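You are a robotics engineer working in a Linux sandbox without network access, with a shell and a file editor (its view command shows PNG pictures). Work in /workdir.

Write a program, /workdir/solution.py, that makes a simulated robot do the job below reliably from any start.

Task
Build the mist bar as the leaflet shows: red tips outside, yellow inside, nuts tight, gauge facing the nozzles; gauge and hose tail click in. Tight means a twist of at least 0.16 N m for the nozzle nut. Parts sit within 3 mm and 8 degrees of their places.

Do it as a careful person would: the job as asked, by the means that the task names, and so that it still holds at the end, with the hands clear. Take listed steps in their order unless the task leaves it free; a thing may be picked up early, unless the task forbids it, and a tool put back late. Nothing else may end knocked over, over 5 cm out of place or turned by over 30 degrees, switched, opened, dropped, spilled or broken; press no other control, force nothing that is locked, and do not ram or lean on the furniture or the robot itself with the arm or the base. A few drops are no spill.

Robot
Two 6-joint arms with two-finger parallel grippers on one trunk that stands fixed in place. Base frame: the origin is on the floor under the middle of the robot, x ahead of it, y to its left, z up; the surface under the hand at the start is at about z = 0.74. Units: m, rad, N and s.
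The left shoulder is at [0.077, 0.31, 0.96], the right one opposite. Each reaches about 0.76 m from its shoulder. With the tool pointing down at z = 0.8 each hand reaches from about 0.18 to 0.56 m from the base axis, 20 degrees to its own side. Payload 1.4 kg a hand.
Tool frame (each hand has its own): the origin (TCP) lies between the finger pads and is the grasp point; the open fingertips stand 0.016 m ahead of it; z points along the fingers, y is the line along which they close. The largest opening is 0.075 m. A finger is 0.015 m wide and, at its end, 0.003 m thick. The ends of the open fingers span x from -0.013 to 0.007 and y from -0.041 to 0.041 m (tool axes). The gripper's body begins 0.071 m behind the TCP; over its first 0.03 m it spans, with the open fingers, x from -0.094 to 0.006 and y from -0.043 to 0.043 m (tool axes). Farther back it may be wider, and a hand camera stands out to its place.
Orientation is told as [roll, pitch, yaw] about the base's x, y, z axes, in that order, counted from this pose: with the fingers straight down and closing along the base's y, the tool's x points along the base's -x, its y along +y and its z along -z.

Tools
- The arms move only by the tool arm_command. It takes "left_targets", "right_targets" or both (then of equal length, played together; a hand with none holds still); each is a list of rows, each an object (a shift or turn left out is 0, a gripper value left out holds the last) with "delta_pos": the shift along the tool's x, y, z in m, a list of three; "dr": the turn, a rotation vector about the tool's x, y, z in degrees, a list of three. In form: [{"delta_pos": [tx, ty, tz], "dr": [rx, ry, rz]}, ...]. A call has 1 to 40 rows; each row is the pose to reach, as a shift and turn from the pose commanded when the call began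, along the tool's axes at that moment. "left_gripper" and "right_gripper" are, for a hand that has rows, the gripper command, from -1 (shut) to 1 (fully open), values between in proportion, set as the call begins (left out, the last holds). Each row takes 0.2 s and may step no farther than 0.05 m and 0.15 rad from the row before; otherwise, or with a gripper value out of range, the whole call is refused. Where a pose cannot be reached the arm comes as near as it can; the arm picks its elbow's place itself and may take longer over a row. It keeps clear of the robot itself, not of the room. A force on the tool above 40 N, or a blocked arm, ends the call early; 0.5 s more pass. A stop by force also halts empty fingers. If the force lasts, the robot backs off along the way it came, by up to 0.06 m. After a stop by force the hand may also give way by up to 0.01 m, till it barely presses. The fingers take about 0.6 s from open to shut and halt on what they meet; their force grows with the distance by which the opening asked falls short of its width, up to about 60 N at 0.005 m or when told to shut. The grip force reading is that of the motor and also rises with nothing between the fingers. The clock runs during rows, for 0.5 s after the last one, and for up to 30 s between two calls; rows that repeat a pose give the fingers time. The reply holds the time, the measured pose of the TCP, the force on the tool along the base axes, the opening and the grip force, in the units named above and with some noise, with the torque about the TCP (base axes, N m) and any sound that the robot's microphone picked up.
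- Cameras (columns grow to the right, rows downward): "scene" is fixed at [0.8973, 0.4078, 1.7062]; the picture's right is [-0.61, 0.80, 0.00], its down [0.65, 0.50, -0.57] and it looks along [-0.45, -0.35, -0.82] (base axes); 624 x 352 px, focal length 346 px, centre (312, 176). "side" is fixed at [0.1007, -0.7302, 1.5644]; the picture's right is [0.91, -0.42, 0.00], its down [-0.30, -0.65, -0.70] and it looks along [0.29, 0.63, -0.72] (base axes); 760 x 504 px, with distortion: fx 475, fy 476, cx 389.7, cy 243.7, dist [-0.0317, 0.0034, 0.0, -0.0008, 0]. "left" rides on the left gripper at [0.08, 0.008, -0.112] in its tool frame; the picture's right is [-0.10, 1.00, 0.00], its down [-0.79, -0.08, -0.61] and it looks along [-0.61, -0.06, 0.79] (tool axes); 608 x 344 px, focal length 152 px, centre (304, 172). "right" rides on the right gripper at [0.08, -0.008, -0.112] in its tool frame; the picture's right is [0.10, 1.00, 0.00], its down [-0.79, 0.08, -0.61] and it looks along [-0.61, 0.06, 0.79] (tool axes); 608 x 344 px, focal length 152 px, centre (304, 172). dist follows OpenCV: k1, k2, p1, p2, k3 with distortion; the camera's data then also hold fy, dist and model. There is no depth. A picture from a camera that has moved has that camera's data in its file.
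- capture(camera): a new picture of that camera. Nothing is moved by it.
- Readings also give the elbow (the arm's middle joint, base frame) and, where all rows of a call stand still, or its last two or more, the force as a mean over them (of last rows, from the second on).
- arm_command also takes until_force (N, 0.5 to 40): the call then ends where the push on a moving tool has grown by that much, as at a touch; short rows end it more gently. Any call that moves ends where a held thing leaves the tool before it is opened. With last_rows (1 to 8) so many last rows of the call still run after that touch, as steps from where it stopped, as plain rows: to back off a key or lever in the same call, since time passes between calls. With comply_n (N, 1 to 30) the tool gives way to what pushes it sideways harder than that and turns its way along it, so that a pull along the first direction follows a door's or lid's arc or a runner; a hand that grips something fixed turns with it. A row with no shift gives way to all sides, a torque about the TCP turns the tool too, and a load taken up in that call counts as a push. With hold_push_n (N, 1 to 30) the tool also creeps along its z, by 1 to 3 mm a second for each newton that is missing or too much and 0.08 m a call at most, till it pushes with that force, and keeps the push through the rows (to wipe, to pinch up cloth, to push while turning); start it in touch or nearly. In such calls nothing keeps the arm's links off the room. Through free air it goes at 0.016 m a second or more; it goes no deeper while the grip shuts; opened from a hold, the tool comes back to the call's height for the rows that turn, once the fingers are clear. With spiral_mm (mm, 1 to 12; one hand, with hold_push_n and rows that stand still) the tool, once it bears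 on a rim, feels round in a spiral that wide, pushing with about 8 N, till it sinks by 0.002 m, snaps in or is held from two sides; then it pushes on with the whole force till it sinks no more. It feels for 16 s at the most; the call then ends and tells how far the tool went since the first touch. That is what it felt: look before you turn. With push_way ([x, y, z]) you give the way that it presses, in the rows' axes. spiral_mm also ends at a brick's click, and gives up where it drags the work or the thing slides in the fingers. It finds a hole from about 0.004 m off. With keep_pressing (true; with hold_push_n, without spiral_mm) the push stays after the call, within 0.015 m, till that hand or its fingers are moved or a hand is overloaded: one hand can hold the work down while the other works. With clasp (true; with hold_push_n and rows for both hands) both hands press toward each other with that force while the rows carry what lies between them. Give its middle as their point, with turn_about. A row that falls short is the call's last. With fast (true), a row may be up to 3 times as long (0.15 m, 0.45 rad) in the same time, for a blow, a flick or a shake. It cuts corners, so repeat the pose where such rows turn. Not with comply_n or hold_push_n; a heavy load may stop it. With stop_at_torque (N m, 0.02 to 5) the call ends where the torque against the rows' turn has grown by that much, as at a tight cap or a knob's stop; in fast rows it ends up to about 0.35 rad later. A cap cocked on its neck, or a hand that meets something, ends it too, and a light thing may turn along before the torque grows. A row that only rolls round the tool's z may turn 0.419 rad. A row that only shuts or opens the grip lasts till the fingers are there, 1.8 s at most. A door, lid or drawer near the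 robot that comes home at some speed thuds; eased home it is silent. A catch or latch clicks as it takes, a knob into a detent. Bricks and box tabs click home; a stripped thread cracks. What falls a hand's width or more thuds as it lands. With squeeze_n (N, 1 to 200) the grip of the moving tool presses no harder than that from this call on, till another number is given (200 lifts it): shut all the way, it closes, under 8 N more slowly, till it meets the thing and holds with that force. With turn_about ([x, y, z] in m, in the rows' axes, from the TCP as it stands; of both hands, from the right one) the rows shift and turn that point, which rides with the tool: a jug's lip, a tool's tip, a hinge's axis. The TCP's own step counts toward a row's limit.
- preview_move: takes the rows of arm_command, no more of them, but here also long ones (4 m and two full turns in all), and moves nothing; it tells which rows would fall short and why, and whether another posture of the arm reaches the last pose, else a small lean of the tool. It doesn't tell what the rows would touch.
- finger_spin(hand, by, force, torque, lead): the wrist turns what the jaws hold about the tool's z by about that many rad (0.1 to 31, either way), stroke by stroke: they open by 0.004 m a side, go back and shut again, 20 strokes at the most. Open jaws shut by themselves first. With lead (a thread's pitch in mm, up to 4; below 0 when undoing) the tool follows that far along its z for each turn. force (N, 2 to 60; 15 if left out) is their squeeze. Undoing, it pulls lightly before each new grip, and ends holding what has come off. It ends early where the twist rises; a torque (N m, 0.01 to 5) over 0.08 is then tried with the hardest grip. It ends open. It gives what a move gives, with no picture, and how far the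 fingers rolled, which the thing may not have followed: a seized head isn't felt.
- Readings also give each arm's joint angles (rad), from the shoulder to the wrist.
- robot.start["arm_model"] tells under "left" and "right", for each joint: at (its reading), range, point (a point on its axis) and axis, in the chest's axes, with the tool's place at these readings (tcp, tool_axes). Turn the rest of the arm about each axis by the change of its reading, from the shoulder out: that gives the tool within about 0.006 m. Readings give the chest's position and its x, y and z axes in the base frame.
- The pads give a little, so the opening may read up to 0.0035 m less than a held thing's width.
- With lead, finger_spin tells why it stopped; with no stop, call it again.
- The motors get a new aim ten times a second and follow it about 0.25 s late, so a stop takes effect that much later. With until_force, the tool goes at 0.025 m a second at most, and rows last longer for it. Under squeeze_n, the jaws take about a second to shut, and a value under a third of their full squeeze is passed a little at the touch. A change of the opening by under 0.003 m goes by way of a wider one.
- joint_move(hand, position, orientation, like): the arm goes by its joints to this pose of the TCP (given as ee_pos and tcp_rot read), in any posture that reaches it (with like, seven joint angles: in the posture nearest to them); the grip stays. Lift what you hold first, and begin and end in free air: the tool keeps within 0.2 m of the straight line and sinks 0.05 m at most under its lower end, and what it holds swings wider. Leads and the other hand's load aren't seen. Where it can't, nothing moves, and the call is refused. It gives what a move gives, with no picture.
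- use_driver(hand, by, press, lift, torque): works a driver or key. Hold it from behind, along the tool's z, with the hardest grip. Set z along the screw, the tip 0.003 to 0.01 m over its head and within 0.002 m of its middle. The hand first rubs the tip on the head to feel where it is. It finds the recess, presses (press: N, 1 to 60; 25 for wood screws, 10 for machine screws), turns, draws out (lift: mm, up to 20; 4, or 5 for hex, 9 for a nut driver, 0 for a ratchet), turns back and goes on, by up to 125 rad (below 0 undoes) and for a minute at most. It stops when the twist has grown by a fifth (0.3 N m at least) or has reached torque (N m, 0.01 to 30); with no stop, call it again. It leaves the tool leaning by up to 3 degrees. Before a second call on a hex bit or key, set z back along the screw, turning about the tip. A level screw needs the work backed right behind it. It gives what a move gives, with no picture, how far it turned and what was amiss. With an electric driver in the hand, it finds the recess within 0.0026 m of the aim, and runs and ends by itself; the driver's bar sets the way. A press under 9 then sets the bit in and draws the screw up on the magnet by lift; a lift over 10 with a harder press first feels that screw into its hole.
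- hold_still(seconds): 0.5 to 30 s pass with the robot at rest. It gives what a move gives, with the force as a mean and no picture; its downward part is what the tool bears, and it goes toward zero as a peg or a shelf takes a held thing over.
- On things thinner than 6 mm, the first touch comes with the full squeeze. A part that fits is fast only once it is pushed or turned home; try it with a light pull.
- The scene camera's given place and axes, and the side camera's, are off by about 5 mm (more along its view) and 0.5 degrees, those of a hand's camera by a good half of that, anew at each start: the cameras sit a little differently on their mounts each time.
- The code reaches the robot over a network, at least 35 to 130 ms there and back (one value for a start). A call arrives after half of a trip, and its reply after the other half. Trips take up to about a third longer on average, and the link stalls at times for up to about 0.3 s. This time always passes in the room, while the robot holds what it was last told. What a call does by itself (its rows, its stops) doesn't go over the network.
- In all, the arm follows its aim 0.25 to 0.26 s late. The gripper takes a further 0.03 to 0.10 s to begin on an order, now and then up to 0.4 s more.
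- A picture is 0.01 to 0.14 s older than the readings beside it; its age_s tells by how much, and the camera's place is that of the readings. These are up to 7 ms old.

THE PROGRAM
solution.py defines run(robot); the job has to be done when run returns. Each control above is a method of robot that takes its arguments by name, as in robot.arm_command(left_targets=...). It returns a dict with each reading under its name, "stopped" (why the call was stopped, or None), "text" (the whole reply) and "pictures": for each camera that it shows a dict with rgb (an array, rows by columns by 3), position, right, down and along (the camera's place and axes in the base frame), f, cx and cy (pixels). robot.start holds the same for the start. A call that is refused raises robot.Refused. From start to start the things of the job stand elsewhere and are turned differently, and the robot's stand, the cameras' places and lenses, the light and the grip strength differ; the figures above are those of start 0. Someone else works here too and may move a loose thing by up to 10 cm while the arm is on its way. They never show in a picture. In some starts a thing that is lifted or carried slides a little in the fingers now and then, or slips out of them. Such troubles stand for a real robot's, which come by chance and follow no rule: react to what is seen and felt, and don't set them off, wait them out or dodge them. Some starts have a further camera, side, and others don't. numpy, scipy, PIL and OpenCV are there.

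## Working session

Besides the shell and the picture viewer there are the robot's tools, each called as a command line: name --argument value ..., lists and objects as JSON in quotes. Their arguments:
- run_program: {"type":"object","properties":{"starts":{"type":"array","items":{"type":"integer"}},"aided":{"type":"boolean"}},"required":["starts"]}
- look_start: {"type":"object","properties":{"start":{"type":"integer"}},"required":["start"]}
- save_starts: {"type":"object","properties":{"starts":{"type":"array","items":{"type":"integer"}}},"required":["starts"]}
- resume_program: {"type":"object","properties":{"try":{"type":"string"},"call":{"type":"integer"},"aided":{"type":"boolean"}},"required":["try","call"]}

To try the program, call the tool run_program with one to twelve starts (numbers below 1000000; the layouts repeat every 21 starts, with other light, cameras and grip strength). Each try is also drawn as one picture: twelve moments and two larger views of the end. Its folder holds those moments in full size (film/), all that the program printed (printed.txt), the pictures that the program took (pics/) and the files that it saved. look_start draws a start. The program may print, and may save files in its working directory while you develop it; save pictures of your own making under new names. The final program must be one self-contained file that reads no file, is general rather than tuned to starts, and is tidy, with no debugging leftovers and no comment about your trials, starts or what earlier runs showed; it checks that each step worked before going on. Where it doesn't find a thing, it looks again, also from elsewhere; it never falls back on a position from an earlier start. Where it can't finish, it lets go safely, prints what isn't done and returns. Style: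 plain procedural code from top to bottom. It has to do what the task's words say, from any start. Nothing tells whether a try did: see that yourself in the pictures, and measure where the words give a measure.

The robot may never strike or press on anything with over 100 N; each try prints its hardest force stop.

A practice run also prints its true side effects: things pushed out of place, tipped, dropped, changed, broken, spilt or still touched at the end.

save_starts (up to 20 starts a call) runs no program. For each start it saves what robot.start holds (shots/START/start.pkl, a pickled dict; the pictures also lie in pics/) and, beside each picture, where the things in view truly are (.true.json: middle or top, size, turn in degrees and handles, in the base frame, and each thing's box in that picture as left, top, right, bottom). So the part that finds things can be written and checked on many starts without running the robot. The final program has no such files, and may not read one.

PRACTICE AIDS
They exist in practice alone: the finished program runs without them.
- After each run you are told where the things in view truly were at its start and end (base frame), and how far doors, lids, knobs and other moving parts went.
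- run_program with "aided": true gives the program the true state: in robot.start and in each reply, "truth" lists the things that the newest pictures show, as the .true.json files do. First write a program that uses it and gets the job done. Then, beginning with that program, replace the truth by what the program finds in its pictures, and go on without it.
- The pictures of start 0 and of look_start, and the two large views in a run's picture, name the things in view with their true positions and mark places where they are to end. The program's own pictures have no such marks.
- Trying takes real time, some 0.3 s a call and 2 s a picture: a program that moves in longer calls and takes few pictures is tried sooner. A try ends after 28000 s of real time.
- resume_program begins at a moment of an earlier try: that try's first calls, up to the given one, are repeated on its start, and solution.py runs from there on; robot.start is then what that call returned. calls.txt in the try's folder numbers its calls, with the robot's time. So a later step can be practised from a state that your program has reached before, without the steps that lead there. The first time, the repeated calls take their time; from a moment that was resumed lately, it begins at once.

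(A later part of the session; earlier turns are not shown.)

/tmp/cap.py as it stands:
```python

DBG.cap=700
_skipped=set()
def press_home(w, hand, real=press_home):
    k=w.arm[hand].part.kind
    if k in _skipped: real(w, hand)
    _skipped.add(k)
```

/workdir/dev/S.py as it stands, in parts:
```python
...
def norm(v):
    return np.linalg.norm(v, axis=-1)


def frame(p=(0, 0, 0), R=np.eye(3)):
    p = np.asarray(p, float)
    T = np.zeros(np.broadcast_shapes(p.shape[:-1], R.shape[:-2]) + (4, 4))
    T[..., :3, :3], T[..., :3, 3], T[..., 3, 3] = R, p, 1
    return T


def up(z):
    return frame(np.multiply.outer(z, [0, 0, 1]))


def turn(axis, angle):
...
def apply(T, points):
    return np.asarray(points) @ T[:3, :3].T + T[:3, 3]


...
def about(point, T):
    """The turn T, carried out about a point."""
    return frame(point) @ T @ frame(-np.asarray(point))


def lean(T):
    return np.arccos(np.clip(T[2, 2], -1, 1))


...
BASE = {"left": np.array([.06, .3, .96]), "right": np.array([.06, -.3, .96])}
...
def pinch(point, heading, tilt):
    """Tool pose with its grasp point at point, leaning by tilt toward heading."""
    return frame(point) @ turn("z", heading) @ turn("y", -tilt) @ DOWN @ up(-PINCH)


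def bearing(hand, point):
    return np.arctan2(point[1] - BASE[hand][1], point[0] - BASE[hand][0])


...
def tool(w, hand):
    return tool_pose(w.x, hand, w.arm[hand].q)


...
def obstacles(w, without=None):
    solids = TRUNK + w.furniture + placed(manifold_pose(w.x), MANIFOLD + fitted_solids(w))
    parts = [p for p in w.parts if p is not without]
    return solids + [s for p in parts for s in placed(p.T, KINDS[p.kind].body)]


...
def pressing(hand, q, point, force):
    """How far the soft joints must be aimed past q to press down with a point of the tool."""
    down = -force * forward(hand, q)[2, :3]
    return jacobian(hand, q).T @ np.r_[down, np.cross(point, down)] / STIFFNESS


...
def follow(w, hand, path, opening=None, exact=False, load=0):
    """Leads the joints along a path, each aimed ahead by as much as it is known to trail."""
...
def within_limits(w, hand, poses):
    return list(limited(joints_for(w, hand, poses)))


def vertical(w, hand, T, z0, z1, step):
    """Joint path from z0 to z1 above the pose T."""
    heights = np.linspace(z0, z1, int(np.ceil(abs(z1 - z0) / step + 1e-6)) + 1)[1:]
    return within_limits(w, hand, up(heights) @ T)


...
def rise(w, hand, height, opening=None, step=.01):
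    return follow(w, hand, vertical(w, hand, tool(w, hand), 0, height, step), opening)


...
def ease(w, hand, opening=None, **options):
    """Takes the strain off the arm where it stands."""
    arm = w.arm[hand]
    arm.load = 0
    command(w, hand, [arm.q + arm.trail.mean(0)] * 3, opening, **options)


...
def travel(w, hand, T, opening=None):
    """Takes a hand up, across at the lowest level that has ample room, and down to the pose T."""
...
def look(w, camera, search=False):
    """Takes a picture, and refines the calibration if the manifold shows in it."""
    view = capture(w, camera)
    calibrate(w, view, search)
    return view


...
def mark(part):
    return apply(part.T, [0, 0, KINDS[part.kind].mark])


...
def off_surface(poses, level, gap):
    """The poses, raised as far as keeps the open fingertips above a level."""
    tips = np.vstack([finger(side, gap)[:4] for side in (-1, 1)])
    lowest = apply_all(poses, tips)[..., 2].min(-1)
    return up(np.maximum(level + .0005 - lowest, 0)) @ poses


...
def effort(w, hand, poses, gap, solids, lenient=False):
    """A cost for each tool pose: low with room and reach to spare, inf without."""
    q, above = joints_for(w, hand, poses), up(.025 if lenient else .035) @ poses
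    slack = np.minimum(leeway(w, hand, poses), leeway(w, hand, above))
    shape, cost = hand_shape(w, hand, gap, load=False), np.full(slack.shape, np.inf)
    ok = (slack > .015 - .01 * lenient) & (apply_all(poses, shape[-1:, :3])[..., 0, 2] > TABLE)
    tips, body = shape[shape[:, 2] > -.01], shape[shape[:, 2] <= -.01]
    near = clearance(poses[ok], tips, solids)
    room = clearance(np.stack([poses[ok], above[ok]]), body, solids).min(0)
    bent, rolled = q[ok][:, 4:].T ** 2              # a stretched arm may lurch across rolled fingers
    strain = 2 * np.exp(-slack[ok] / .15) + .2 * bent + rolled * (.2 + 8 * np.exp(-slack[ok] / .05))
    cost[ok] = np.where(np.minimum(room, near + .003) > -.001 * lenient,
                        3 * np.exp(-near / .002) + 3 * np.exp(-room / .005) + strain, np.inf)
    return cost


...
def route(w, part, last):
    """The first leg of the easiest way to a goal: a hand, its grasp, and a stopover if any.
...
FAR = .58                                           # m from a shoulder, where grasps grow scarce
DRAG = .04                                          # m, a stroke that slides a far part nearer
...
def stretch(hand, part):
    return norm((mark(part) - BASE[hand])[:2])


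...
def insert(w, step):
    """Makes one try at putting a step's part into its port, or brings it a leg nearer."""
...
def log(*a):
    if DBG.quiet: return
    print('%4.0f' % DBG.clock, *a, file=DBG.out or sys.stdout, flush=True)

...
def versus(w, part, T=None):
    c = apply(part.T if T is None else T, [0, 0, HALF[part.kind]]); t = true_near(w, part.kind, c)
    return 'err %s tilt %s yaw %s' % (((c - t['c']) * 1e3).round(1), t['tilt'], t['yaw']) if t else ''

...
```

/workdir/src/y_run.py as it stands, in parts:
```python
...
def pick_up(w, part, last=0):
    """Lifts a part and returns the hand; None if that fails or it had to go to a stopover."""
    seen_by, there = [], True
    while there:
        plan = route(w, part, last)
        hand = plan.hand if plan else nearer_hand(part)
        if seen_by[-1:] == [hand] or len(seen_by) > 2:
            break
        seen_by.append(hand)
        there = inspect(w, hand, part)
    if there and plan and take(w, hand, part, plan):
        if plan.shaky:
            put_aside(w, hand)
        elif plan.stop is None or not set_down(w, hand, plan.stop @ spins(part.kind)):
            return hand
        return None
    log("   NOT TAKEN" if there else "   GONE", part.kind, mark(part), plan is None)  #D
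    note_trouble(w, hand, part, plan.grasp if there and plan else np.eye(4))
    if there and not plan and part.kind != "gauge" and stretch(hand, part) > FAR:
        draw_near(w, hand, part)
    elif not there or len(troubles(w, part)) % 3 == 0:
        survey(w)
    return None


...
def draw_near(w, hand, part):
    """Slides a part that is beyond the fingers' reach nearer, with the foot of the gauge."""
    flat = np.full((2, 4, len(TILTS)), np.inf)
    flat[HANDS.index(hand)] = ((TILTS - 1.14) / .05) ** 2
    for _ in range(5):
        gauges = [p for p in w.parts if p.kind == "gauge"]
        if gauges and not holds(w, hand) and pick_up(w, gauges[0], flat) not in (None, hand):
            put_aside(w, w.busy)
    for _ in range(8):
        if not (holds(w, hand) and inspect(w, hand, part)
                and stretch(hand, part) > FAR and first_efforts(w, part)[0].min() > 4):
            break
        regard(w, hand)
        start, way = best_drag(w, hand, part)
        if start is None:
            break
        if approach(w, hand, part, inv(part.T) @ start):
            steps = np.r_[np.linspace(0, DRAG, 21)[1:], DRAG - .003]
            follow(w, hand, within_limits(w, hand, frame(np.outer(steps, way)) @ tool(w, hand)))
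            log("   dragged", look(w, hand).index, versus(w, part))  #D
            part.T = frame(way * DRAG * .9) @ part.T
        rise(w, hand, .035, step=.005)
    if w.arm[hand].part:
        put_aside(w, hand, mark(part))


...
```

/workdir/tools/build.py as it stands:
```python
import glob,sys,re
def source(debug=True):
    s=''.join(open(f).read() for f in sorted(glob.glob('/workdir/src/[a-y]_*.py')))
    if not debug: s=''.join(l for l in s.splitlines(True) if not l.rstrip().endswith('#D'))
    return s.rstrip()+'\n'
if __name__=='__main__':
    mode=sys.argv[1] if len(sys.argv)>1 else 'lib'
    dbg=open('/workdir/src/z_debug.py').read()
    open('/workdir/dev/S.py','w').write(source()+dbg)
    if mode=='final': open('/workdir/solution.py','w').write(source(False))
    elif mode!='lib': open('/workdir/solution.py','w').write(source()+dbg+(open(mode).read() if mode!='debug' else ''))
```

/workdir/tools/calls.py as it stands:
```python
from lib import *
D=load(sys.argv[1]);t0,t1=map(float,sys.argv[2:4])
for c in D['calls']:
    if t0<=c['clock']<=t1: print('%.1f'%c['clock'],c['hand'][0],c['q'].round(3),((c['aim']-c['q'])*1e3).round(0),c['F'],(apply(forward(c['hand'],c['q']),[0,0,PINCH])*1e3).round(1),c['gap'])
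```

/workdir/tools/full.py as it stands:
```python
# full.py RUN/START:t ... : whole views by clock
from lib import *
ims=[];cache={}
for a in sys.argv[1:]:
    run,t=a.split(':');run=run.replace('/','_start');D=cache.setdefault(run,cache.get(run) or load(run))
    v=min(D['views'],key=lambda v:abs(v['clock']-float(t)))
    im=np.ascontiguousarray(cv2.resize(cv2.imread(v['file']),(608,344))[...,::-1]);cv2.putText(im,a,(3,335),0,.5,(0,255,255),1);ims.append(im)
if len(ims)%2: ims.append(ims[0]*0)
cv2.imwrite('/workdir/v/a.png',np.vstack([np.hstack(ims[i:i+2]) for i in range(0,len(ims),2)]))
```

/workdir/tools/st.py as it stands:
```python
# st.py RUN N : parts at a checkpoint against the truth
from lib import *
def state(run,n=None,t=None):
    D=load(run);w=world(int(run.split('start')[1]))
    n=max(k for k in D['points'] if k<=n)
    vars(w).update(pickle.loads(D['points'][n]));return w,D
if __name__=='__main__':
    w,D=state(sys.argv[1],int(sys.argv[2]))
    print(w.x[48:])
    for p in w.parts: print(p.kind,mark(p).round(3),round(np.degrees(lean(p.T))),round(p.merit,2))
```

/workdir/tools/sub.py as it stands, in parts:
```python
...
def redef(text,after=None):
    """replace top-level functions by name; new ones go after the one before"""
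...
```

```bash
cd /workdir; cat > /tmp/a.py <<'E'
import sys; sys.path.insert(0,'/workdir/tools')
from st import *
w,D=state('037_start175',929);part=w.parts[0];hand='left'
mid=apply(part.T,[0,0,.054]);print(mid,stretch(hand,part),norm((mid-BASE[hand])[:2]))
solids=obstacles(w,part)
for dz in (0,.004,.008,.012):
  for back in (0,.01,.02,-.03):
    for gap in (.065,0.):
      heading,tilt,roll=(a.ravel() for a in np.meshgrid(np.arange(-1,1.01,.1),np.radians(np.arange(30,86,2)),np.arange(-1.6,1.7,.2) if gap==0 else [-.2,-.1,0,.1,.2]))
      b=bearing(hand,mid)
      poses=pinch(mid+[-back*np.cos(b),-back*np.sin(b),dz],b+heading,tilt)@turn('z',roll)
      c=effort(w,hand,poses,gap,solids);i=c.argmin()
      print(dz,back,gap,np.isfinite(c).sum(),c[i].round(1),heading[i].round(1),np.degrees(tilt[i]).round(),roll[i].round(1))
E
python /tmp/a.py; python tools/calls.py 037_start175 1868 1886; python tools/full.py 037/175:1876 037/175:2012
```

```text
[0.721  0.1646 0.7531] 0.6690014707557351 0.6747636385236927
0 0 0.065 76 2.1 -0.0 48.0 0.0
0 0 0.0 1744 0.7 -0.0 56.0 -1.4
0 0.01 0.065 169 1.3 -0.0 48.0 0.0
0 0.01 0.0 2145 0.6 -0.0 56.0 -1.2
0 0.02 0.065 284 1.0 -0.0 46.0 0.0
0 0.02 0.0 2558 0.6 -0.1 54.0 -1.2
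0 -0.03 0.065 0 inf -1.0 30.0 -0.2
0 -0.03 0.0 800 1.0 0.2 62.0 -1.4
0.004 0 0.065 116 1.4 -0.0 50.0 -0.1
0.004 0 0.0 1940 0.4 0.1 56.0 -1.0
0.004 0.01 0.065 218 0.9 -0.0 48.0 0.0
0.004 0.01 0.0 2346 0.3 -0.0 56.0 -1.0
0.004 0.02 0.065 342 0.6 -0.0 48.0 0.0
0.004 0.02 0.0 2808 0.3 -0.0 56.0 -1.0
0.004 -0.03 0.065 0 inf -1.0 30.0 -0.2
0.004 -0.03 0.0 928 0.7 0.2 64.0 -1.2
0.008 0 0.065 161 1.0 -0.0 50.0 -0.1
0.008 0 0.0 2146 0.4 0.1 56.0 -1.0
0.008 0.01 0.065 265 0.7 -0.0 50.0 0.0
0.008 0.01 0.0 2568 0.3 -0.0 56.0 -1.0
0.008 0.02 0.065 402 0.5 -0.0 48.0 0.0
0.008 0.02 0.0 3028 0.2 -0.0 56.0 -1.0
0.008 -0.03 0.065 5 3.8 -0.0 54.0 -0.2
0.008 -0.03 0.0 1063 0.6 0.2 66.0 -1.2
0.012 0 0.065 211 0.8 -0.0 52.0 -0.2
0.012 0 0.0 2351 0.3 -0.0 58.0 -1.0
0.012 0.01 0.065 335 0.6 -0.0 50.0 -0.2
0.012 0.01 0.0 2798 0.3 -0.0 58.0 -1.0
0.012 0.02 0.065 480 0.4 -0.0 50.0 0.1
0.012 0.02 0.0 3280 0.2 -0.0 54.0 -0.8
0.012 -0.03 0.065 20 2.7 -0.0 54.0 -0.2
0.012 -0.03 0.0 1238 0.5 0.2 66.0 -1.2
1868.4 l [0.072 1.395 0.547 0.527 1.012 0.896] [  3.  16. -15.  14.  -2.  -1.] [-6.1, -0.7, -0.2] [699.2 213.6 801.8] 0.0748
1871.2 l [0.072 1.409 0.518 0.544 1.011 0.895] [ 3.  2. 14. -3. -2.  0.] [-1.1, -0.1, 0.7] [700.  213.7 801.8] 0.0527
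1872.8 l [0.072 1.409 0.517 0.545 1.011 0.894] [ 3.  1. 15. -4. -1.  1.] [2.1, 0.5, 1.1] [700.  213.8 801.9] 0.0496
1874.3 l [0.072 1.409 0.518 0.546 1.012 0.896] [ 3.  2. 14. -5. -2. -1.] [0.4, -0.4, 1.2] [699.8 213.7 802. ] 0.049
1875.7 l [0.072 1.395 0.469 0.623 1.009 0.895] [  3. -37.  -4.  -6.   0.   0.] [2.9, 0.0, -2.4] [698.  213.9 819.2] 0.049
1878.8 l [0.038 1.031 0.855 0.567 0.975 0.864] [ -633.  -260.   775. -1000.  -921.  -782.] [-8.9, -1.7, -1.2] [668.2 195.1 903.2] 0.002
1880.0 l [0.046 1.035 0.838 0.576 0.98  0.868] [-8. -4. 18. -9. -5. -4.] [-1.7, -1.0, -1.2] [670.4 199.3 906.7] 0.0
1881.3 l [0.055 1.041 0.828 0.585 0.982 0.869] [-6. -5.  3. -4. -3. -1.] [-0.5, -0.3, -0.2] [671.3 204.6 906. ] 0.0751
1883.5 l [0.057 1.059 0.67  0.73  0.984 0.871] [-7. -3. -1.  7. -6. -3.] [-5.8, -1.7, -0.3] [672.2 205.4 936.6] 0.0751
```

View /workdir/v/a.png

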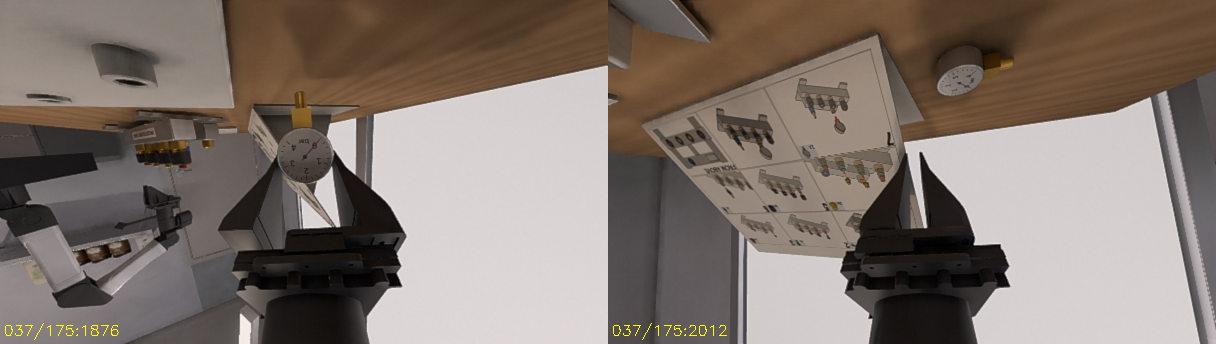

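```bash
cd /workdir; for r in runs/03[0-7]_start*; do a=$(grep -c "left the tool" $r/out.txt); b=$(grep -c SLID $r/out.txt); if [ $a -gt 0 -o $b -gt 0 ]; then echo -n "$(basename $r):$a/$b  "; fi; done; echo; grep -h -B12 "left the tool" runs/0[23]*_start*/out.txt | grep -E "route|left the tool|gap" | cut -c1-110 | tail -40
```

```text
030_start43:0/1  030_start44:0/4  030_start56:0/1  030_start60:0/1  030_start79:0/1  030_start92:0/1  031_start44:0/1  031_start46:0/4  031_start56:1/3  031_start75:0/2  032_start63:0/2  032_start78:0/2  032_start82:0/2  033_start100:0/2  033_start134:0/2  033_start68:0/1  033_start72:0/2  033_start77:1/4  035_start117:0/2  035_start121:0/2  035_start167:0/1  035_start73:0/1  035_start86:0/1  035_start88:0/1  035_start98:0/2  036_start91:0/1  037_start175:1/1  037_start179:1/0  037_start182:0/1  037_start184:0/1  
 259    ! left stopped in row 4 (left hand): the held thing left the tool; the commanded pose is now the measu
 309    ! left stopped in row 4 (left hand): the held thing left the tool; the commanded pose is now the measu
 268    ! left stopped in row 2 (left hand): the held thing left the tool; the commanded pose is now the measu
 602    gap 0.0111 0.011 [-0.6  0.2 17.5]
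 609    ! right stopped in row 12 (right hand): the held thing left the tool; the commanded pose is now the me
1212    gap 0.0283 0.028 [ 0.8  0.2 14.4]
1218    ! right stopped in row 13 (right hand): the held thing left the tool; the commanded pose is now the me
1873    gap 0.0496 0.049 [-1.4  0.3 58.4]
1879    ! left stopped in row 12 (left hand): the held thing left the tool; the commanded pose is now the meas
1893    gap 0.0498 0.049 [ 0.2  0.  57.2]
1897    ! left stopped in row 1 (left hand): the held thing left the tool; the commanded pose is now the measu
```

```bash
cd /workdir; W=150 tools/g 037_start179 1850 2300 "." "dial|nudge|refine|fingers" | head -60; python tools/calls.py 037_start179 1888 1900
```

```text
1856 seated? 0.54 0.87 [-0.4 0.1 0.5 0.8 13.5 -0.3] TRUE [-0.1 0.2 -0.] tilt 0 yaw 53.0
1856 STEP 13 gauge put_in call 907
1856 route gauge left tilt 15 cost 0.2 7.6 slant 0.0 side 0 VIA [0.356 0.57 0.74] 0
1872 locate gauge 1.50 0.69 0.81 1 err [2.4 1.4 1.8] tilt 0 yaw -95.0
1872 route gauge left tilt 25 cost 0.1 0.3 slant 0.0 side 1 
1877 take 0 [1.6 1.4 -36.2] err [1.9 1.2 1.7] tilt 0 yaw -95.0
1880 take 1 [1.5 1.8 -1.] err [1.1 2.4 1.7] tilt 0 yaw -95.0
1882 take 2 [0.1 0.9 1.5] err [0.5 2.3 2.2] tilt 0 yaw -95.0
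1888 take 3 [0.4 1.2 1.6] err [0.6 2.3 2.8] tilt 0 yaw -95.0
1893 gap 0.0498 0.049 [0.2 0. 57.2]
1896 held 0.12 0.10 0.00 [0.3 -0.2 -0.5 2.4] [-1.4 -0.1 -0.6 436.7] 0.0418 err [-16.8 -68.2 31.2] tilt 143 yaw 63.0
1896 bring cost 0.4
1897 ! left stopped in row 1 (left hand): the held thing left the tool; the commanded pose is now the measured one {'heard': 'thud'} [0.0, -0.3, -0.7]
1902 anchor left False [0. 0.8 -0.5 0.4 -0.7 -1.6]
1908 seated? 0.19 0.28 [-3.1 0.2 1.6 5.9 36.3 174.6] TRUE [-410.5 -188.6 -74.5] tilt 90 yaw 112.0
1912 seated? 0.16 0.27 [0.9 -3.2 -0.4 -68.6 5.2 -103.3] TRUE [-410.5 -188.6 -74.5] tilt 90 yaw 112.0
1916 seated? 0.17 0.36 [3.7 -4.1 -0.2 -95.6 -51.7 -60.8] TRUE [-410.6 -188.4 -74.5] tilt 90 yaw 112.0
1916 NOT SEATED
2000 furniture 1 2 13
2000 parts 1 g1.2@0.359,0.660/89
2000 STEP 13 gauge put_in call 978
2000 route gauge left tilt 100 cost 4.2 20.6 slant 0.0 side 3 VIA [0.38 0.132 0.751] 90
2026 locate gauge 1.37 0.64 0.78 89 err [2.6 0.3 2.5] tilt 90 yaw 112.0
2026 route gauge left tilt 116 cost 0.2 16.4 slant 0.0 side 3 VIA [0.415 -0.022 0.759] 90
2037 take 0 [0.5 -0.1 -28.8] err [2.8 0.8 1.8] tilt 90 yaw 112.0
2040 take 1 [-0.3 0.1 -1.7] err [2.5 1.5 1.6] tilt 90 yaw 112.0
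2044 take 2 [0.1 0.3 -0.5] err [2.6 1.8 1.6] tilt 90 yaw 112.0
2048 gap 0.0498 0.049 [-0.2 0.2 55.6]
2051 bring cost 3.3
2063 held 0.54 0.54 0.74 [-0.4 0. 0.3 11.9] [-0.3 0. 1.1 18.1] 0.049 err [-1.1 -1.3 0.5] tilt 91 yaw 30.0
2063 bring cost 2.7
2067 lower -3.0 0.6
2070 soft 8 0.0495 8.9
2071 soft 2 0.0495 6.4
2074 set down err [-2.1 -1.1 0.] tilt 90 yaw 30.0
2074 STEP 13 gauge put_in call 1005
2074 route gauge right tilt 60 cost 1.6 9.2 slant 0.0 side 3 VIA [0.38 0.042 0.74] 0
2102 locate gauge 1.13 0.57 0.60 89 err [-2.7 -0.2 1.3] tilt 90 yaw 30.0
2102 route gauge right tilt 60 cost 0.7 8.4 slant 0.0 side 3 VIA [0.38 0.042 0.74] 0
2116 take 0 [-1.8 0.2 -27.2] err [-2.8 0.5 1.6] tilt 90 yaw 30.0
2118 take 1 [-2.7 1. -1.] err [-3.7 1.8 2.] tilt 90 yaw 30.0
2121 take 2 [-1.5 -0.2 -0.8] err [-3.5 2. 2.2] tilt 90 yaw 30.0
2124 take 3 [-2. -0.7 -1.7] err [-3.7 2. 2.] tilt 90 yaw 30.0
2129 gap 0.0495 0.049 [-0. 0.7 56.7]
2132 bring cost 0.4
2143 held 0.61 0.61 0.87 [0.6 -0.1 0.4 -0.3] [0.7 -0.1 1.1 8.4] 0.0488 err [-1. -0.2 0.2] tilt 2 yaw -180.0
2143 bring cost 0.3
2147 lower -3.0 1.1
2150 soft 8 0.0495 9.1
2151 soft 2 0.0495 6.1
2154 set down err [-2.5 -0.2 -0.5] tilt 0 yaw -180.0
2154 STEP 13 gauge put_in call 1037
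2154 route gauge left tilt 25 cost 0.9 1.1 slant 0.0 side 1 
2178 locate gauge 1.49 0.66 0.84 0 err [-1.9 -0.4 -0.7] tilt 0 yaw -180.0
2178 route gauge left tilt 25 cost 0.2 0.4 slant 0.0 side 1 
2184 take 0 [0. -0.1 -37.] err [-1.9 -0.2 -0.5] tilt 0 yaw -180.0
2187 take 1 [0.5 0.6 -1.2] err [-1.8 0.3 -0.] tilt 0 yaw -180.0
2190 take 2 [0.8 0.2 -0.4] err [-0.8 1.3 -0.5] tilt 0 yaw -180.0
2195 gap 0.0495 0.049 [1.2 0.4 56.2]
2197 held 0.61 0.63 0.77 [-0.6 0.1 -0.3 11.3] [-0.6 0.1 -0.3 19.7] 0.049 err [-0.6 1.8 1.3] tilt 1 yaw -179.0
1888.4 l [0.713 0.602 1.715 0.523 0.27  0.763] [  2. -14.   2.  -4.  -2.   0.] [1.3, 0.3, -0.8] [400.6 570.9 804.1] 0.075
1891.4 l [0.713 0.597 1.718 0.522 0.269 0.763] [  2. -10.  -0.  -2.  -1.   0.] [1.6, 1.5, -1.0] [400.6 571.1 805.5] 0.0527
1893.2 l [0.713 0.596 1.72  0.517 0.268 0.763] [ 2. -8. -3.  3.  0. -0.] [1.0, 2.1, 0.8] [400.9 571.6 805.7] 0.0498
1894.5 l [0.713 0.595 1.721 0.516 0.268 0.762] [ 3. -7. -4.  3.  1.  1.] [2.3, 2.0, 0.3] [401.  571.3 805.7] 0.049
1895.9 l [0.712 0.552 1.686 0.595 0.269 0.763] [  3.  -9. -12.   6.  -0.  -0.] [-1.4, -1.7, -1.0] [400.7 570.3 829.5] 0.0418
1896.9 l [0.711 0.55  1.687 0.596 0.268 0.764] [-825.  181. -404.  108. -347. -880.] [0.0, -0.3, -0.7] [400.6 569.9 830. ] 0.0
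1898.0 l [0.711 0.55  1.687 0.596 0.268 0.762] [ 0. -0. -0.  1.  0.  1.] [-0.6, 0.0, 0.4] [400.6 569.9 829.9] 0.0
1899.2 l [0.712 0.55  1.687 0.594 0.269 0.762] [ 1.  4.  2.  0. -3.  1.] [-0.1, 0.3, 0.7] [400.9 570.2 829.9] 0.075
```

```bash
cd /workdir; grep -H "gap 0.0[45][0-9]* 0.0[45]" runs/02[4-9]_start*/out.txt runs/03*_start*/out.txt | sed 's/runs.//; s/.out.txt//' | cut -c1-80
```

```text
028_start26:1810    gap 0.05 0.049 [-0.8  0.3 57. ]
028_start30:1734    gap 0.0495 0.049 [ 0.5  0.7 58.3]
028_start30:1800    gap 0.0495 0.049 [ 0.4 -0.  57.1]
028_start40:1771    gap 0.0498 0.049 [-0.2  0.4 57.1]
028_start42:1901    gap 0.0498 0.049 [ 0.6 -0.  57.6]
028_start45:1795    gap 0.0496 0.049 [ 0.4 -0.3 56.2]
029_start29: 314    gap 0.0526 0.0535 [ 1.2  0.5 51.4]
029_start50: 312    gap 0.0523 0.0535 [ 0.3  1.  52.9]
029_start50: 360    gap 0.0495 0.049 [ 0.1  0.1 56.4]
029_start71: 315    gap 0.0519 0.0534 [-0.2  0.4 53.9]
029_start8: 299    gap 0.0527 0.0535 [-0.5 -0.4 55.2]
030_start43:1726    gap 0.0496 0.049 [-0.4 -0.5 54.5]
030_start46:1827    gap 0.0496 0.049 [ 2.6  0.5 58.3]
030_start46:1888    gap 0.0496 0.049 [ 0.3  0.1 57.6]
030_start48:1681    gap 0.0495 0.049 [ 0.4 -0.8 55.2]
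030_start53:1990    gap 0.0497 0.049 [-0.2  0.  56.6]
030_start57:1715    gap 0.0497 0.049 [-0.1 -0.2 56.1]
030_start92: 309    gap 0.0522 0.0535 [ 0.1 -1.  55.4]
031_start113: 321    gap 0.0524 0.0535 [ 0.3 -0.5 55.9]
031_start113:3168    gap 0.0497 0.049 [-0.  -1.  57.1]
031_start46:2368    gap 0.0496 0.049 [ 0.6 -0.5 58.1]
031_start47:2217    gap 0.0496 0.049 [-0.3 -0.3 56.9]
031_start51:1963    gap 0.0495 0.049 [-0.2  1.2 56.8]
031_start51:2022    gap 0.0495 0.049 [ 0.3  0.6 58. ]
031_start52:1971    gap 0.0495 0.049 [-0.4  0.2 57.9]
031_start53:1715    gap 0.0497 0.049 [-0.9  0.2 57.5]
031_start56:2572    gap 0.0496 0.049 [ 0.5  0.  56.5]
031_start56:2641    gap 0.0498 0.049 [ 0.3  0.1 56.4]
032_start63:1904    gap 0.0495 0.049 [-0.3 -0.  56.2]
032_start64:1967    gap 0.0497 0.049 [ 0.5  1.1 54.7]
032_start66:1961    gap 0.0496 0.049 [-0.1 -0.3 56.3]
032_start69:1798    gap 0.0497 0.049 [-0.2  1.1 57.2]
032_start70:2022    gap 0.0499 0.049 [ 0.8  1.1 58.3]
032_start78:2162    gap 0.0495 0.049 [-2.6  1.8 57.6]
032_start82:1766    gap 0.0497 0.049 [-0.2  0.  57.4]
033_start134: 306    gap 0.0522 0.0535 [-0.4 -1.3 54.7]
033_start67:2176    gap 0.0493 0.049 [-0.5 -0.1 57.3]
033_start68:2101    gap 0.0496 0.049 [-0.7 -0.2 56.8]
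033_start72:1773    gap 0.0496 0.049 [-0.  -0.1 57.7]
033_start72:1839    gap 0.0496 0.049 [ 0.4  0.4 57. ]
033_start74:1707    gap 0.0497 0.049 [-0.4  1.5 57.7]
033_start77:2695    gap 0.0498 0.049 [ 0.   1.1 57.2]
033_start77:2756    gap 0.0496 0.049 [-0.5  0.1 56.7]
035_start155: 304    gap 0.0525 0.0535 [-0.1  0.7 54.1]
035_start73:2009    gap 0.0496 0.049 [-0.6  0.  56.4]
035_start86:2270    gap 0.0496 0.049 [ 0.2  0.  57.1]
035_start87:1969    gap 0.0499 0.049 [-0.4 -0.7 55.6]
035_start88:2393    gap 0.0494 0.049 [-0.7  0.3 56.6]
035_start91:1877    gap 0.0493 0.049 [-2.2  0.3 64. ]
035_start98:2396    gap 0.0498 0.049 [-0.  -0.4 57.2]
035_start98:2464    gap 0.0495 0.049 [ 0.2  1.  57. ]
036_start91:2075    gap 0.0497 0.049 [ 1.6 -0.3 54.9]
037_start168:2013    gap 0.0496 0.049 [ 0.7  0.4 57.3]
037_start173:2101    gap 0.0496 0.049 [-0.6  0.1 57.2]
037_start175:1873    gap 0.0496 0.049 [-1.4  0.3 58.4]
037_start176: 313    gap 0.0524 0.0535 [-0.4 -0.5 52. ]
037_start176: 450    gap 0.0497 0.049 [ 0.1 -0.7 56.9]
037_start176:2341    gap 0.0498 0.049 [-0.  -0.7 56.5]
037_start177:1897    gap 0.0495 0.049 [-0.2 -0.2 56.8]
037_start177:1956    gap 0.0495 0.049 [-0.3  0.6 54.9]
037_start179:1893    gap 0.0498 0.049 [ 0.2  0.  57.2]
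037_start179:2048    gap 0.0498 0.049 [-0.2  0.2 55.6]
037_start179:2129    gap 0.0495 0.049 [-0.   0.7 56.7]
037_start179:2195    gap 0.0495 0.049 [ 1.2  0.4 56.2]
037_start182:2349    gap 0.0496 0.049 [ 0.1  0.  56.6]
037_start182:2416    gap 0.0496 0.049 [-0.6 -0.1 57. ]
037_start184:2148    gap 0.0498 0.049 [-0.2  0.  56.5]
037_start188:1946    gap 0.0497 0.049 [ 1.2  0.1 56.7]
```

```bash
cd /workdir; cat > /tmp/e.py <<'E'
import sys; sys.path.insert(0,'/workdir/tools'); from sub import *
sub('''    if there and not plan and part.kind != "gauge" and stretch(hand, part) > FAR:
        draw_near(w, hand, part)
''','''    if there and not plan and part.kind == "gauge" and lean(part.T) > 1:
        slide_gauge(w, hand, part)
    elif there and not plan and part.kind != "gauge" and stretch(hand, part) > FAR:
        draw_near(w, hand, part)
''',1)
redef('''def slide_gauge(w, hand, part):
    """Slides a lying gauge that no grasp reaches nearer, under the shut fingertips."""
    top = apply(part.T, [0, 0, .054]) + [0, 0, .011]
    heading, tilt, roll = (axis.ravel() for axis in np.meshgrid(
        np.arange(-.9, 1, .15), np.radians(np.arange(10, 80, 3)), np.arange(-1.4, 1.5, .2)))
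    poses = pinch(top, bearing(hand, top) + heading, tilt) @ turn("z", roll) @ up(-.005)
    poses, way = off_surface(poses, top[2], 0), -turn("z", bearing(hand, top))[:3, 0]
    cost = tilt + sum(effort(w, hand, frame(way * d) @ poses, 0, obstacles(w, part))
                      for d in (0, DRAG))
    start = poses[cost.argmin()]
    log("   slide", cost.min(), np.array([heading, tilt, roll])[:, cost.argmin()])  #D
    if np.isfinite(cost.min()) and travel(w, hand, up(.015) @ start, 0):
        follow(w, hand, vertical(w, hand, start, .015, 0, .003))
        path = within_limits(w, hand, frame(np.outer(np.linspace(0, DRAG, 21), way)) @ start)
        follow(w, hand, path, load=pressing(hand, w.arm[hand].q, [0, 0, .016], 3))
        ease(w, hand)
        rise(w, hand, .035, step=.005)
        part.T = frame(way * DRAG * .7) @ part.T
        log("   slid", look(w, hand).index, versus(w, part))  #D
''','pick_up')
sub("    bent, rolled = q[ok][:, 4:].T ** 2              # a stretched arm may lurch across rolled fingers","    bent, rolled = q[ok][:, 4:].T ** 2              # a stretched arm lurches across rolled fingers",1)
E
python /tmp/e.py; printf '\nDBG.cap=500\n' > /tmp/cap.py; python tools/build.py /tmp/cap.py; echo "037_start175 929" > dev/resume.txt; grep -n "^def " src/y_run.py
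```

```text
3:def begin(robot):
19:def candidates(w, step):
31:def stretch(hand, part):
35:def nearer_hand(part):
39:def pick_up(w, part, last=0):
66:def slide_gauge(w, hand, part):
87:def best_drag(w, hand, part):
111:def draw_near(w, hand, part):
137:def tip_is_missing(w, step, views):
150:def insert(w, step):
192:def put_in(w, step):
201:def to_do(w):
208:def run(robot):
```

resume_program --try "037_start175" --call 929 --aided true

```text
start 175: the program ran to its end; ended at 2518 s after 173 calls; force stops 0; side effects: none; picture: runs/038_start175/film.png
truly, at the start (base frame, m): mist bar manifold middle [0.505, -0.068, 0.775], turned -128.0 degrees; nozzle strainer middle [0.362, 0.207, 0.755], turned -119.0 degrees; red spray tip middle [0.549, 0.201, 0.757], turned -120.0 degrees; nozzle strainer middle [0.409, 0.313, 0.763], turned 47.0 degrees; yellow spray tip middle [0.588, 0.286, 0.757], turned -122.0 degrees; nozzle strainer middle [0.337, 0.293, 0.755], turned 179.0 degrees; yellow spray tip middle [0.348, 0.16, 0.749], turned 32.0 degrees; nozzle strainer middle [0.46, 0.245, 0.763], turned 177.0 degrees; red spray tip middle [0.354, 0.257, 0.749], turned 24.0 degrees; nozzle nut middle [0.589, -0.434, 0.759], turned 43.0 degrees; nozzle nut middle [0.453, -0.416, 0.759], turned -17.0 degrees; nozzle nut middle [0.329, -0.106, 0.751], turned 148.0 degrees; nozzle nut middle [0.519, -0.465, 0.759], turned -115.0 degrees; pressure gauge middle [0.696, 0.218, 0.779], turned -155.0 degrees; hose tail middle [0.35, -0.501, 0.768], turned 17.0 degrees; white fittings board middle [0.507, -0.345, 0.749], turned -90.0 degrees
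truly, at the end (base frame, m): mist bar manifold middle [0.504, -0.068, 0.775], turned -128.0 degrees; nozzle strainer middle [0.434, -0.124, 0.804], turned -156.0 degrees; red spray tip middle [0.434, -0.124, 0.824], turned -173.0 degrees; nozzle strainer middle [0.54, 0.013, 0.803], turned 9.0 degrees; nozzle strainer middle [0.504, -0.032, 0.804], turned 171.0 degrees; yellow spray tip middle [0.469, -0.078, 0.824], turned 17.0 degrees; nozzle nut middle [0.469, -0.078, 0.814], turned 54.0 degrees; nozzle nut middle [0.505, -0.032, 0.814], turned 26.0 degrees; nozzle nut middle [0.54, 0.014, 0.814], turned 108.0 degrees; nozzle nut middle [0.434, -0.124, 0.814], turned -78.0 degrees; pressure gauge middle [0.728, 0.185, 0.751], turned 178.0 degrees; hose tail middle [0.505, -0.143, 0.814], turned 69.0 degrees; white parts board middle [0.507, 0.235, 0.75], turned -90.0 degrees; mist bar leaflet middle [0.768, -0.103, 0.873], turned -88.0 degrees; white fittings board middle [0.507, -0.345, 0.749], turned -90.0 degrees
TIMEOUT
fitted 13 loose 0
sim 2518 s, real 366 s, cpu 67 s, 50 views, 180 MB
```

```bash
cd /workdir; W=150 tools/g 038_start175 0 2200 "." "dial|nudge|refine|fingers" | head -20; t=$(grep -m1 " slid " runs/038_start175/out.txt | awk '{print $1}'); python tools/calls.py 038_start175 $((t-14)) $t
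```

```text
2014 anchor left False [0. 0.9 -1. -1.7 -0.4 -0.6]
2024 anchor right False [0. -0.1 -0.3 0.3 0.1 0.1]
2027 STEP 13 gauge put_in call 5
2040 locate gauge 1.42 0.68 0.78 90 err [-0.4 -1.1 2.] tilt 90 yaw 179.0
2040 NOT TAKEN gauge [0.7209 0.2003 0.753] True
2040 slide 1.3722922615665993 [0. 0.9599 -0.8]
2057 slid 2 err [-27.8 4.5 2.] tilt 90 yaw 179.0
2057 STEP 13 gauge put_in call 15
2069 locate gauge 1.40 0.67 0.77 89 err [0.8 -0.4 1.1] tilt 90 yaw 179.0
2069 NOT TAKEN gauge [0.7223 0.201 0.7519] True
2069 slide 1.384959572237312 [0. 0.9599 -0.8]
2086 slid 5 err [-26.7 5.2 1.1] tilt 90 yaw 179.0
2086 STEP 13 gauge put_in call 25
2098 locate gauge 1.41 0.68 0.77 89 err [1.6 -0.4 0.6] tilt 90 yaw 179.0
2098 NOT TAKEN gauge [0.7233 0.201 0.7514] True
2098 slide 1.3951962815757275 [0. 0.9599 -0.8]
2116 slid 8 err [-25.9 5.2 0.6] tilt 90 yaw 179.0
2116 STEP 13 gauge put_in call 35
2128 locate gauge 1.41 0.67 0.77 89 err [1.3 -1.3 0.8] tilt 90 yaw 179.0
2128 NOT TAKEN gauge [0.723 0.2002 0.7516] True
2046.5 l [-0.147  1.14   1.122 -0.092  0.038 -0.702] [-2. 15.  5. -7. -2. -6.] [-0.2, 0.5, 0.7] [722.2 166.5 791.6] 0.0
2048.4 l [-0.147  1.176  1.106 -0.112  0.046 -0.7  ] [ -2.  13.  -3. -19.   4.   5.] [-4.1, 0.4, 0.1] [723.3 165.  778.5] 0.0
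2053.4 l [-0.142  1.051  1.447 -0.264  0.051 -0.692] [ 8. -8.  5. 26. -3.  7.] [3.6, -1.3, -1.2] [668.5 175.4 750.7] 0.0
2054.6 l [-0.142  1.052  1.445 -0.263  0.052 -0.694] [ 3.  0. -4.  2. -1.  0.] [0.8, 0.0, -0.7] [668.7 175.2 750.5] 0.0
2056.9 l [-0.142  0.975  1.456 -0.185  0.052 -0.693] [  4. -18.   2.  13.  -1.  -0.] [5.2, -1.4, -2.7] [665.9 175.5 779.1] 0.0
```

```bash
cd /workdir; cat > /tmp/e.py <<'E'
import sys; sys.path.insert(0,'/workdir/tools'); from sub import *
redef('''def slide_gauge(w, hand, part):
    """Hooks the fingers behind a lying gauge that no grasp reaches, and draws it nearer."""
    ahead = bearing(hand, mark(part))
    way, solids = -turn("z", ahead)[:3, 0], obstacles(w, part)
    along, behind, height, heading, tilt, roll = (axis.ravel() for axis in np.meshgrid(
        (.008, .054), (.012, .016, .02), (.003, .007), (-.3, -.15, 0, .15, .3),
        np.radians(np.arange(10, 62, 3)), (-.4, -.2, 0, .2, .4)))
    radius = np.where(along > .03, [[.025], [.011]], .0045)
    tips = (apply(part.T, np.outer(along, [0, 0, 1])) - np.outer(radius[0] + behind, way)
            + np.outer(radius[1] - height, [0, 0, 1]))
    poses = pinch(tips, ahead + heading, tilt) @ turn("z", roll) @ up(-.005)
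    cost = (effort(w, hand, poses, .006, obstacles(w)) + tilt - 300 * height + 3 * roll ** 2
            + effort(w, hand, frame(way * DRAG) @ poses, .006, solids))
    start = poses[cost.argmin()]
    log("   slide", cost.min(), np.array([along, behind, height, heading, tilt, roll])[:, cost.argmin()])  #D
    if np.isfinite(cost.min()) and travel(w, hand, up(.025) @ start, .006):
        follow(w, hand, vertical(w, hand, start, .025, 0, .004), exact=True)
        drag(w, hand, part, way)
        rise(w, hand, .035, step=.005)
''','pick_up')
redef('''def drag(w, hand, part, way):
    """Makes a level stroke that takes a part along."""
    steps = np.r_[np.linspace(0, DRAG, 21)[1:], DRAG - .003]
    follow(w, hand, within_limits(w, hand, frame(np.outer(steps, way)) @ tool(w, hand)))
    log("   dragged", look(w, hand).index, versus(w, part))  #D
    part.T = frame(way * DRAG * (.4 if part.kind == "gauge" else .9)) @ part.T
''','pick_up')
sub('''            steps = np.r_[np.linspace(0, DRAG, 21)[1:], DRAG - .003]
            follow(w, hand, within_limits(w, hand, frame(np.outer(steps, way)) @ tool(w, hand)))
            log("   dragged", look(w, hand).index, versus(w, part))  #D
            part.T = frame(way * DRAG * .9) @ part.T
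''','''            drag(w, hand, part, way)
''',1)
E
python /tmp/e.py; printf '\nDBG.cap=300\n' > /tmp/cap.py; python tools/build.py /tmp/cap.py; grep -n "^def " src/y_run.py; cat > /tmp/a.py <<'E'
import sys; sys.path.insert(0,'/workdir/tools')
from st import *
w,D=state('037_start175',929);part=w.parts[0];hand='left';T=part.T
S.travel=lambda *a:False
for dx in (0,.015,.03):
  for yaw in (0,.8,1.57,-.8,-1.57):
    part.T=frame([dx,0,0])@about(apply(T,[0,0,.054]),turn('z',yaw))@T
    t=time.time();print(dx,yaw,'plan',route(w,part,0) is not None,end=' ');slide_gauge(w,hand,part)
E
python /tmp/a.py 2>&1 | grep -v "ROUGH\|route"
```

```text
3:def begin(robot):
19:def candidates(w, step):
31:def stretch(hand, part):
35:def nearer_hand(part):
39:def pick_up(w, part, last=0):
66:def drag(w, hand, part, way):
74:def slide_gauge(w, hand, part):
95:def best_drag(w, hand, part):
119:def draw_near(w, hand, part):
142:def tip_is_missing(w, step, views):
155:def insert(w, step):
197:def put_in(w, step):
206:def to_do(w):
213:def run(robot):
0 0 plan False    0    slide 4.551111969182338 [ 0.008   0.02    0.003   0.15    0.8552 -0.4   ]
0 0.8 plan True    0    slide 12.829283576834873 [0.054  0.012  0.003  0.     0.9599 0.    ]
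0 1.57 plan True    0    slide 12.867953195883663 [0.054  0.012  0.003  0.     0.9599 0.    ]
0 -0.8 plan False    0    slide 12.205294803229307 [0.054  0.012  0.003  0.     0.9599 0.    ]
0 -1.57 plan True    0    slide 19.406894777804144 [ 0.054   0.016   0.003  -0.15    1.0123  0.4   ]
0.015 0 plan False    0    slide 8.735873271080392 [ 0.008   0.012   0.003  -0.15    0.9076  0.2   ]
0.015 0.8 plan False    0    slide 14.822689831608848 [ 0.008   0.02    0.007  -0.3     0.8552  0.2   ]
0.015 1.57 plan True    0    slide inf [ 0.008   0.012   0.003  -0.3     0.1745 -0.4   ]
0.015 -0.8 plan False    0    slide inf [ 0.008   0.012   0.003  -0.3     0.1745 -0.4   ]
0.015 -1.57 plan True    0    slide inf [ 0.008   0.012   0.003  -0.3     0.1745 -0.4   ]
0.03 0 plan False    0    slide 14.550841686006276 [0.008  0.012  0.003  0.     0.9599 0.4   ]
0.03 0.8 plan False    0    slide 16.10602699639018 [ 0.008   0.02    0.003   0.      0.8552 -0.4   ]
0.03 1.57 plan False    0    slide inf [ 0.008   0.012   0.003  -0.3     0.1745 -0.4   ]
0.03 -0.8 plan False    0    slide inf [ 0.008   0.012   0.003  -0.3     0.1745 -0.4   ]
0.03 -1.57 plan False    0    slide inf [ 0.008   0.012   0.003  -0.3     0.1745 -0.4   ]
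```

resume_program --try "037_start175" --call 929 --aided true

```text
start 175: the program ran to its end; ended at 2313 s after 149 calls; force stops 0; side effects: none; picture: runs/039_start175/film.png
truly, at the start (base frame, m): mist bar manifold middle [0.505, -0.068, 0.775], turned -128.0 degrees; nozzle strainer middle [0.362, 0.207, 0.755], turned -119.0 degrees; red spray tip middle [0.549, 0.201, 0.757], turned -120.0 degrees; nozzle strainer middle [0.409, 0.313, 0.763], turned 47.0 degrees; yellow spray tip middle [0.588, 0.286, 0.757], turned -122.0 degrees; nozzle strainer middle [0.337, 0.293, 0.755], turned 179.0 degrees; yellow spray tip middle [0.348, 0.16, 0.749], turned 32.0 degrees; nozzle strainer middle [0.46, 0.245, 0.763], turned 177.0 degrees; red spray tip middle [0.354, 0.257, 0.749], turned 24.0 degrees; nozzle nut middle [0.589, -0.434, 0.759], turned 43.0 degrees; nozzle nut middle [0.453, -0.416, 0.759], turned -17.0 degrees; nozzle nut middle [0.329, -0.106, 0.751], turned 148.0 degrees; nozzle nut middle [0.519, -0.465, 0.759], turned -115.0 degrees; pressure gauge middle [0.696, 0.218, 0.779], turned -155.0 degrees; hose tail middle [0.35, -0.501, 0.768], turned 17.0 degrees; white fittings board middle [0.507, -0.345, 0.749], turned -90.0 degrees
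truly, at the end (base frame, m): mist bar manifold middle [0.503, -0.068, 0.775], turned -128.0 degrees; red spray tip middle [0.434, -0.124, 0.824], turned -173.0 degrees; red spray tip middle [0.54, 0.013, 0.824], turned 0.0 degrees; nozzle nut middle [0.469, -0.078, 0.814], turned 54.0 degrees; nozzle nut middle [0.505, -0.032, 0.814], turned 26.0 degrees; nozzle nut middle [0.54, 0.014, 0.814], turned 108.0 degrees; nozzle nut middle [0.434, -0.124, 0.814], turned -78.0 degrees; pressure gauge middle [0.576, -0.051, 0.826], turned -128.0 degrees; hose tail middle [0.505, -0.143, 0.814], turned 69.0 degrees; white fittings board middle [0.507, -0.345, 0.749], turned -90.0 degrees; white parts board middle [0.507, 0.235, 0.75], turned -90.0 degrees
TIMEOUT
fitted 14 loose 0
sim 2313 s, real 262 s, cpu 45 s, 31 views, 171 MB
```

```bash
cd /workdir; W=150 tools/g 039_start175 0 2600 "." "dial|nudge|refine|fingers|soft|take|bring" | head -40
```

```text
2014 anchor left False [0. 0.3 -0.7 -1.2 -0.6 -0.8]
2024 anchor right False [0. -0.4 -0.3 0.6 0.1 -0.8]
2027 STEP 13 gauge put_in call 5
2040 locate gauge 1.37 0.63 0.78 90 err [1.1 -1.3 0.2] tilt 90 yaw 179.0
2040 NOT TAKEN gauge [0.7226 0.2001 0.7511] True
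2040 slide 4.858005924684474 [0.008 0.02 0.003 0.15 0.8552 -0.4]
2054 dragged 2 err [14.1 -2.3 0.2] tilt 90 yaw -147.0
2057 STEP 13 gauge put_in call 14
2065 locate gauge 1.40 0.64 0.79 89 err [3.1 0.1 -0.1] tilt 90 yaw -147.0
2065 ROUGH gauge left 10.5 -0.5 0.9 -0.004 0.049
2065 ROUGH gauge left 9.3 -0.4 0.9 -0.004 0.05
2088 gap 0.0496 0.0501 [-1.1 -3.8 57.2]
2099 held 0.57 0.57 0.71 [-0.7 -0.6 0.1 -1.8] [-0.7 -0.6 0. -3.9] 0.049 err [0.5 -0.6 -0.5] tilt 121 yaw -144.0
2104 lower -3.0 -0.4
2105 lower -5.0 -0.5
2112 set down err [19.2 -5.2 18.2] tilt 90 yaw -141.0
2112 STEP 13 gauge put_in call 45
2112 ROUGH gauge left 5.0 0.0 0.2 0.0 0.05
2142 locate gauge 1.42 0.68 0.78 89 err [0.8 1.1 -0.5] tilt 90 yaw -141.0
2148 locate gauge 1.35 0.61 0.78 89 err [0.7 0.6 -0.1] tilt 90 yaw -141.0
2148 ROUGH gauge left 5.1 0.0 0.1 0.0 0.049
2178 gap 0.0496 0.0485 [-0.8 1. 54.6]
2187 held 0.50 0.50 0.26 [0. 0.1 -0.3 4.] [0.1 0.1 -1. 11.] 0.049 err [-1.8 -2.7 -0.2] tilt 79 yaw -144.0
2192 lower -3.0 -1.0
2192 lower -5.0 -1.0
2199 set down err [0.6 -4.6 2.2] tilt 90 yaw -144.0
2199 STEP 13 gauge put_in call 72
2199 route gauge left tilt 66 cost 0.4 2.6 slant 0.0 side 1 
2211 locate gauge 1.39 0.63 0.80 89 err [0.7 0.1 0.4] tilt 90 yaw -144.0
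2211 route gauge left tilt 76 cost 0.7 4.0 slant 0.0 side 1 
2231 gap 0.0496 0.049 [-0.4 0.3 56.9]
2234 held 0.55 0.52 0.83 [-0.6 0.1 -0.1 -6.4] [-0.8 -0.3 1.5 -72.2] 0.049 err [0.2 1.3 -1.2] tilt 90 yaw -144.0
2245 held 0.63 0.63 0.88 [-0.9 -0. -0.8 5.9] [-1. -0. -1.7 30.] 0.049 err [1.5 -1. 2.1] tilt 3 yaw -128.0
2245 dip aim [-0. 0. 17.] foot [-2.5 2.8 18.1] TRUE [-0. -4.7 16.5] tilt 3 yaw -128.0
2256 push 2 [0.2 0.2 -1.1] 
2257 push 3.5 [-0.5 -0.2 -0.7] 
2257 held 0.62 0.63 0.87 [-0.9 -0.1 -0.7 0.6] [-1. -0. -1.4 0.7] 0.049 err [1.8 -0.8 -0.] tilt 2 yaw -128.0
2257 foot 0 [-0.4 -0.1 14.7] in 0.00 TRUE [1. -2.6 13.5] tilt 2 yaw -128.0
2259 held 0.63 0.63 0.87 [-1. -0.1 -0.6 1.] [-1. -0. -1.4 -1.9] 0.049 err [2.3 -1.1 2.8] tilt 2 yaw -128.0
2259 dip aim [-1.3 1.1 17.] foot [-0.5 -0.2 15.] TRUE [1. -2.6 13.5] tilt 2 yaw -128.0
```

```bash
cd /workdir; python tools/build.py final; awk 'length>100' solution.py; python -c "import solution"; python tools/build.py debug; cp -r src /tmp/src_040
```

```text
(no output)
```

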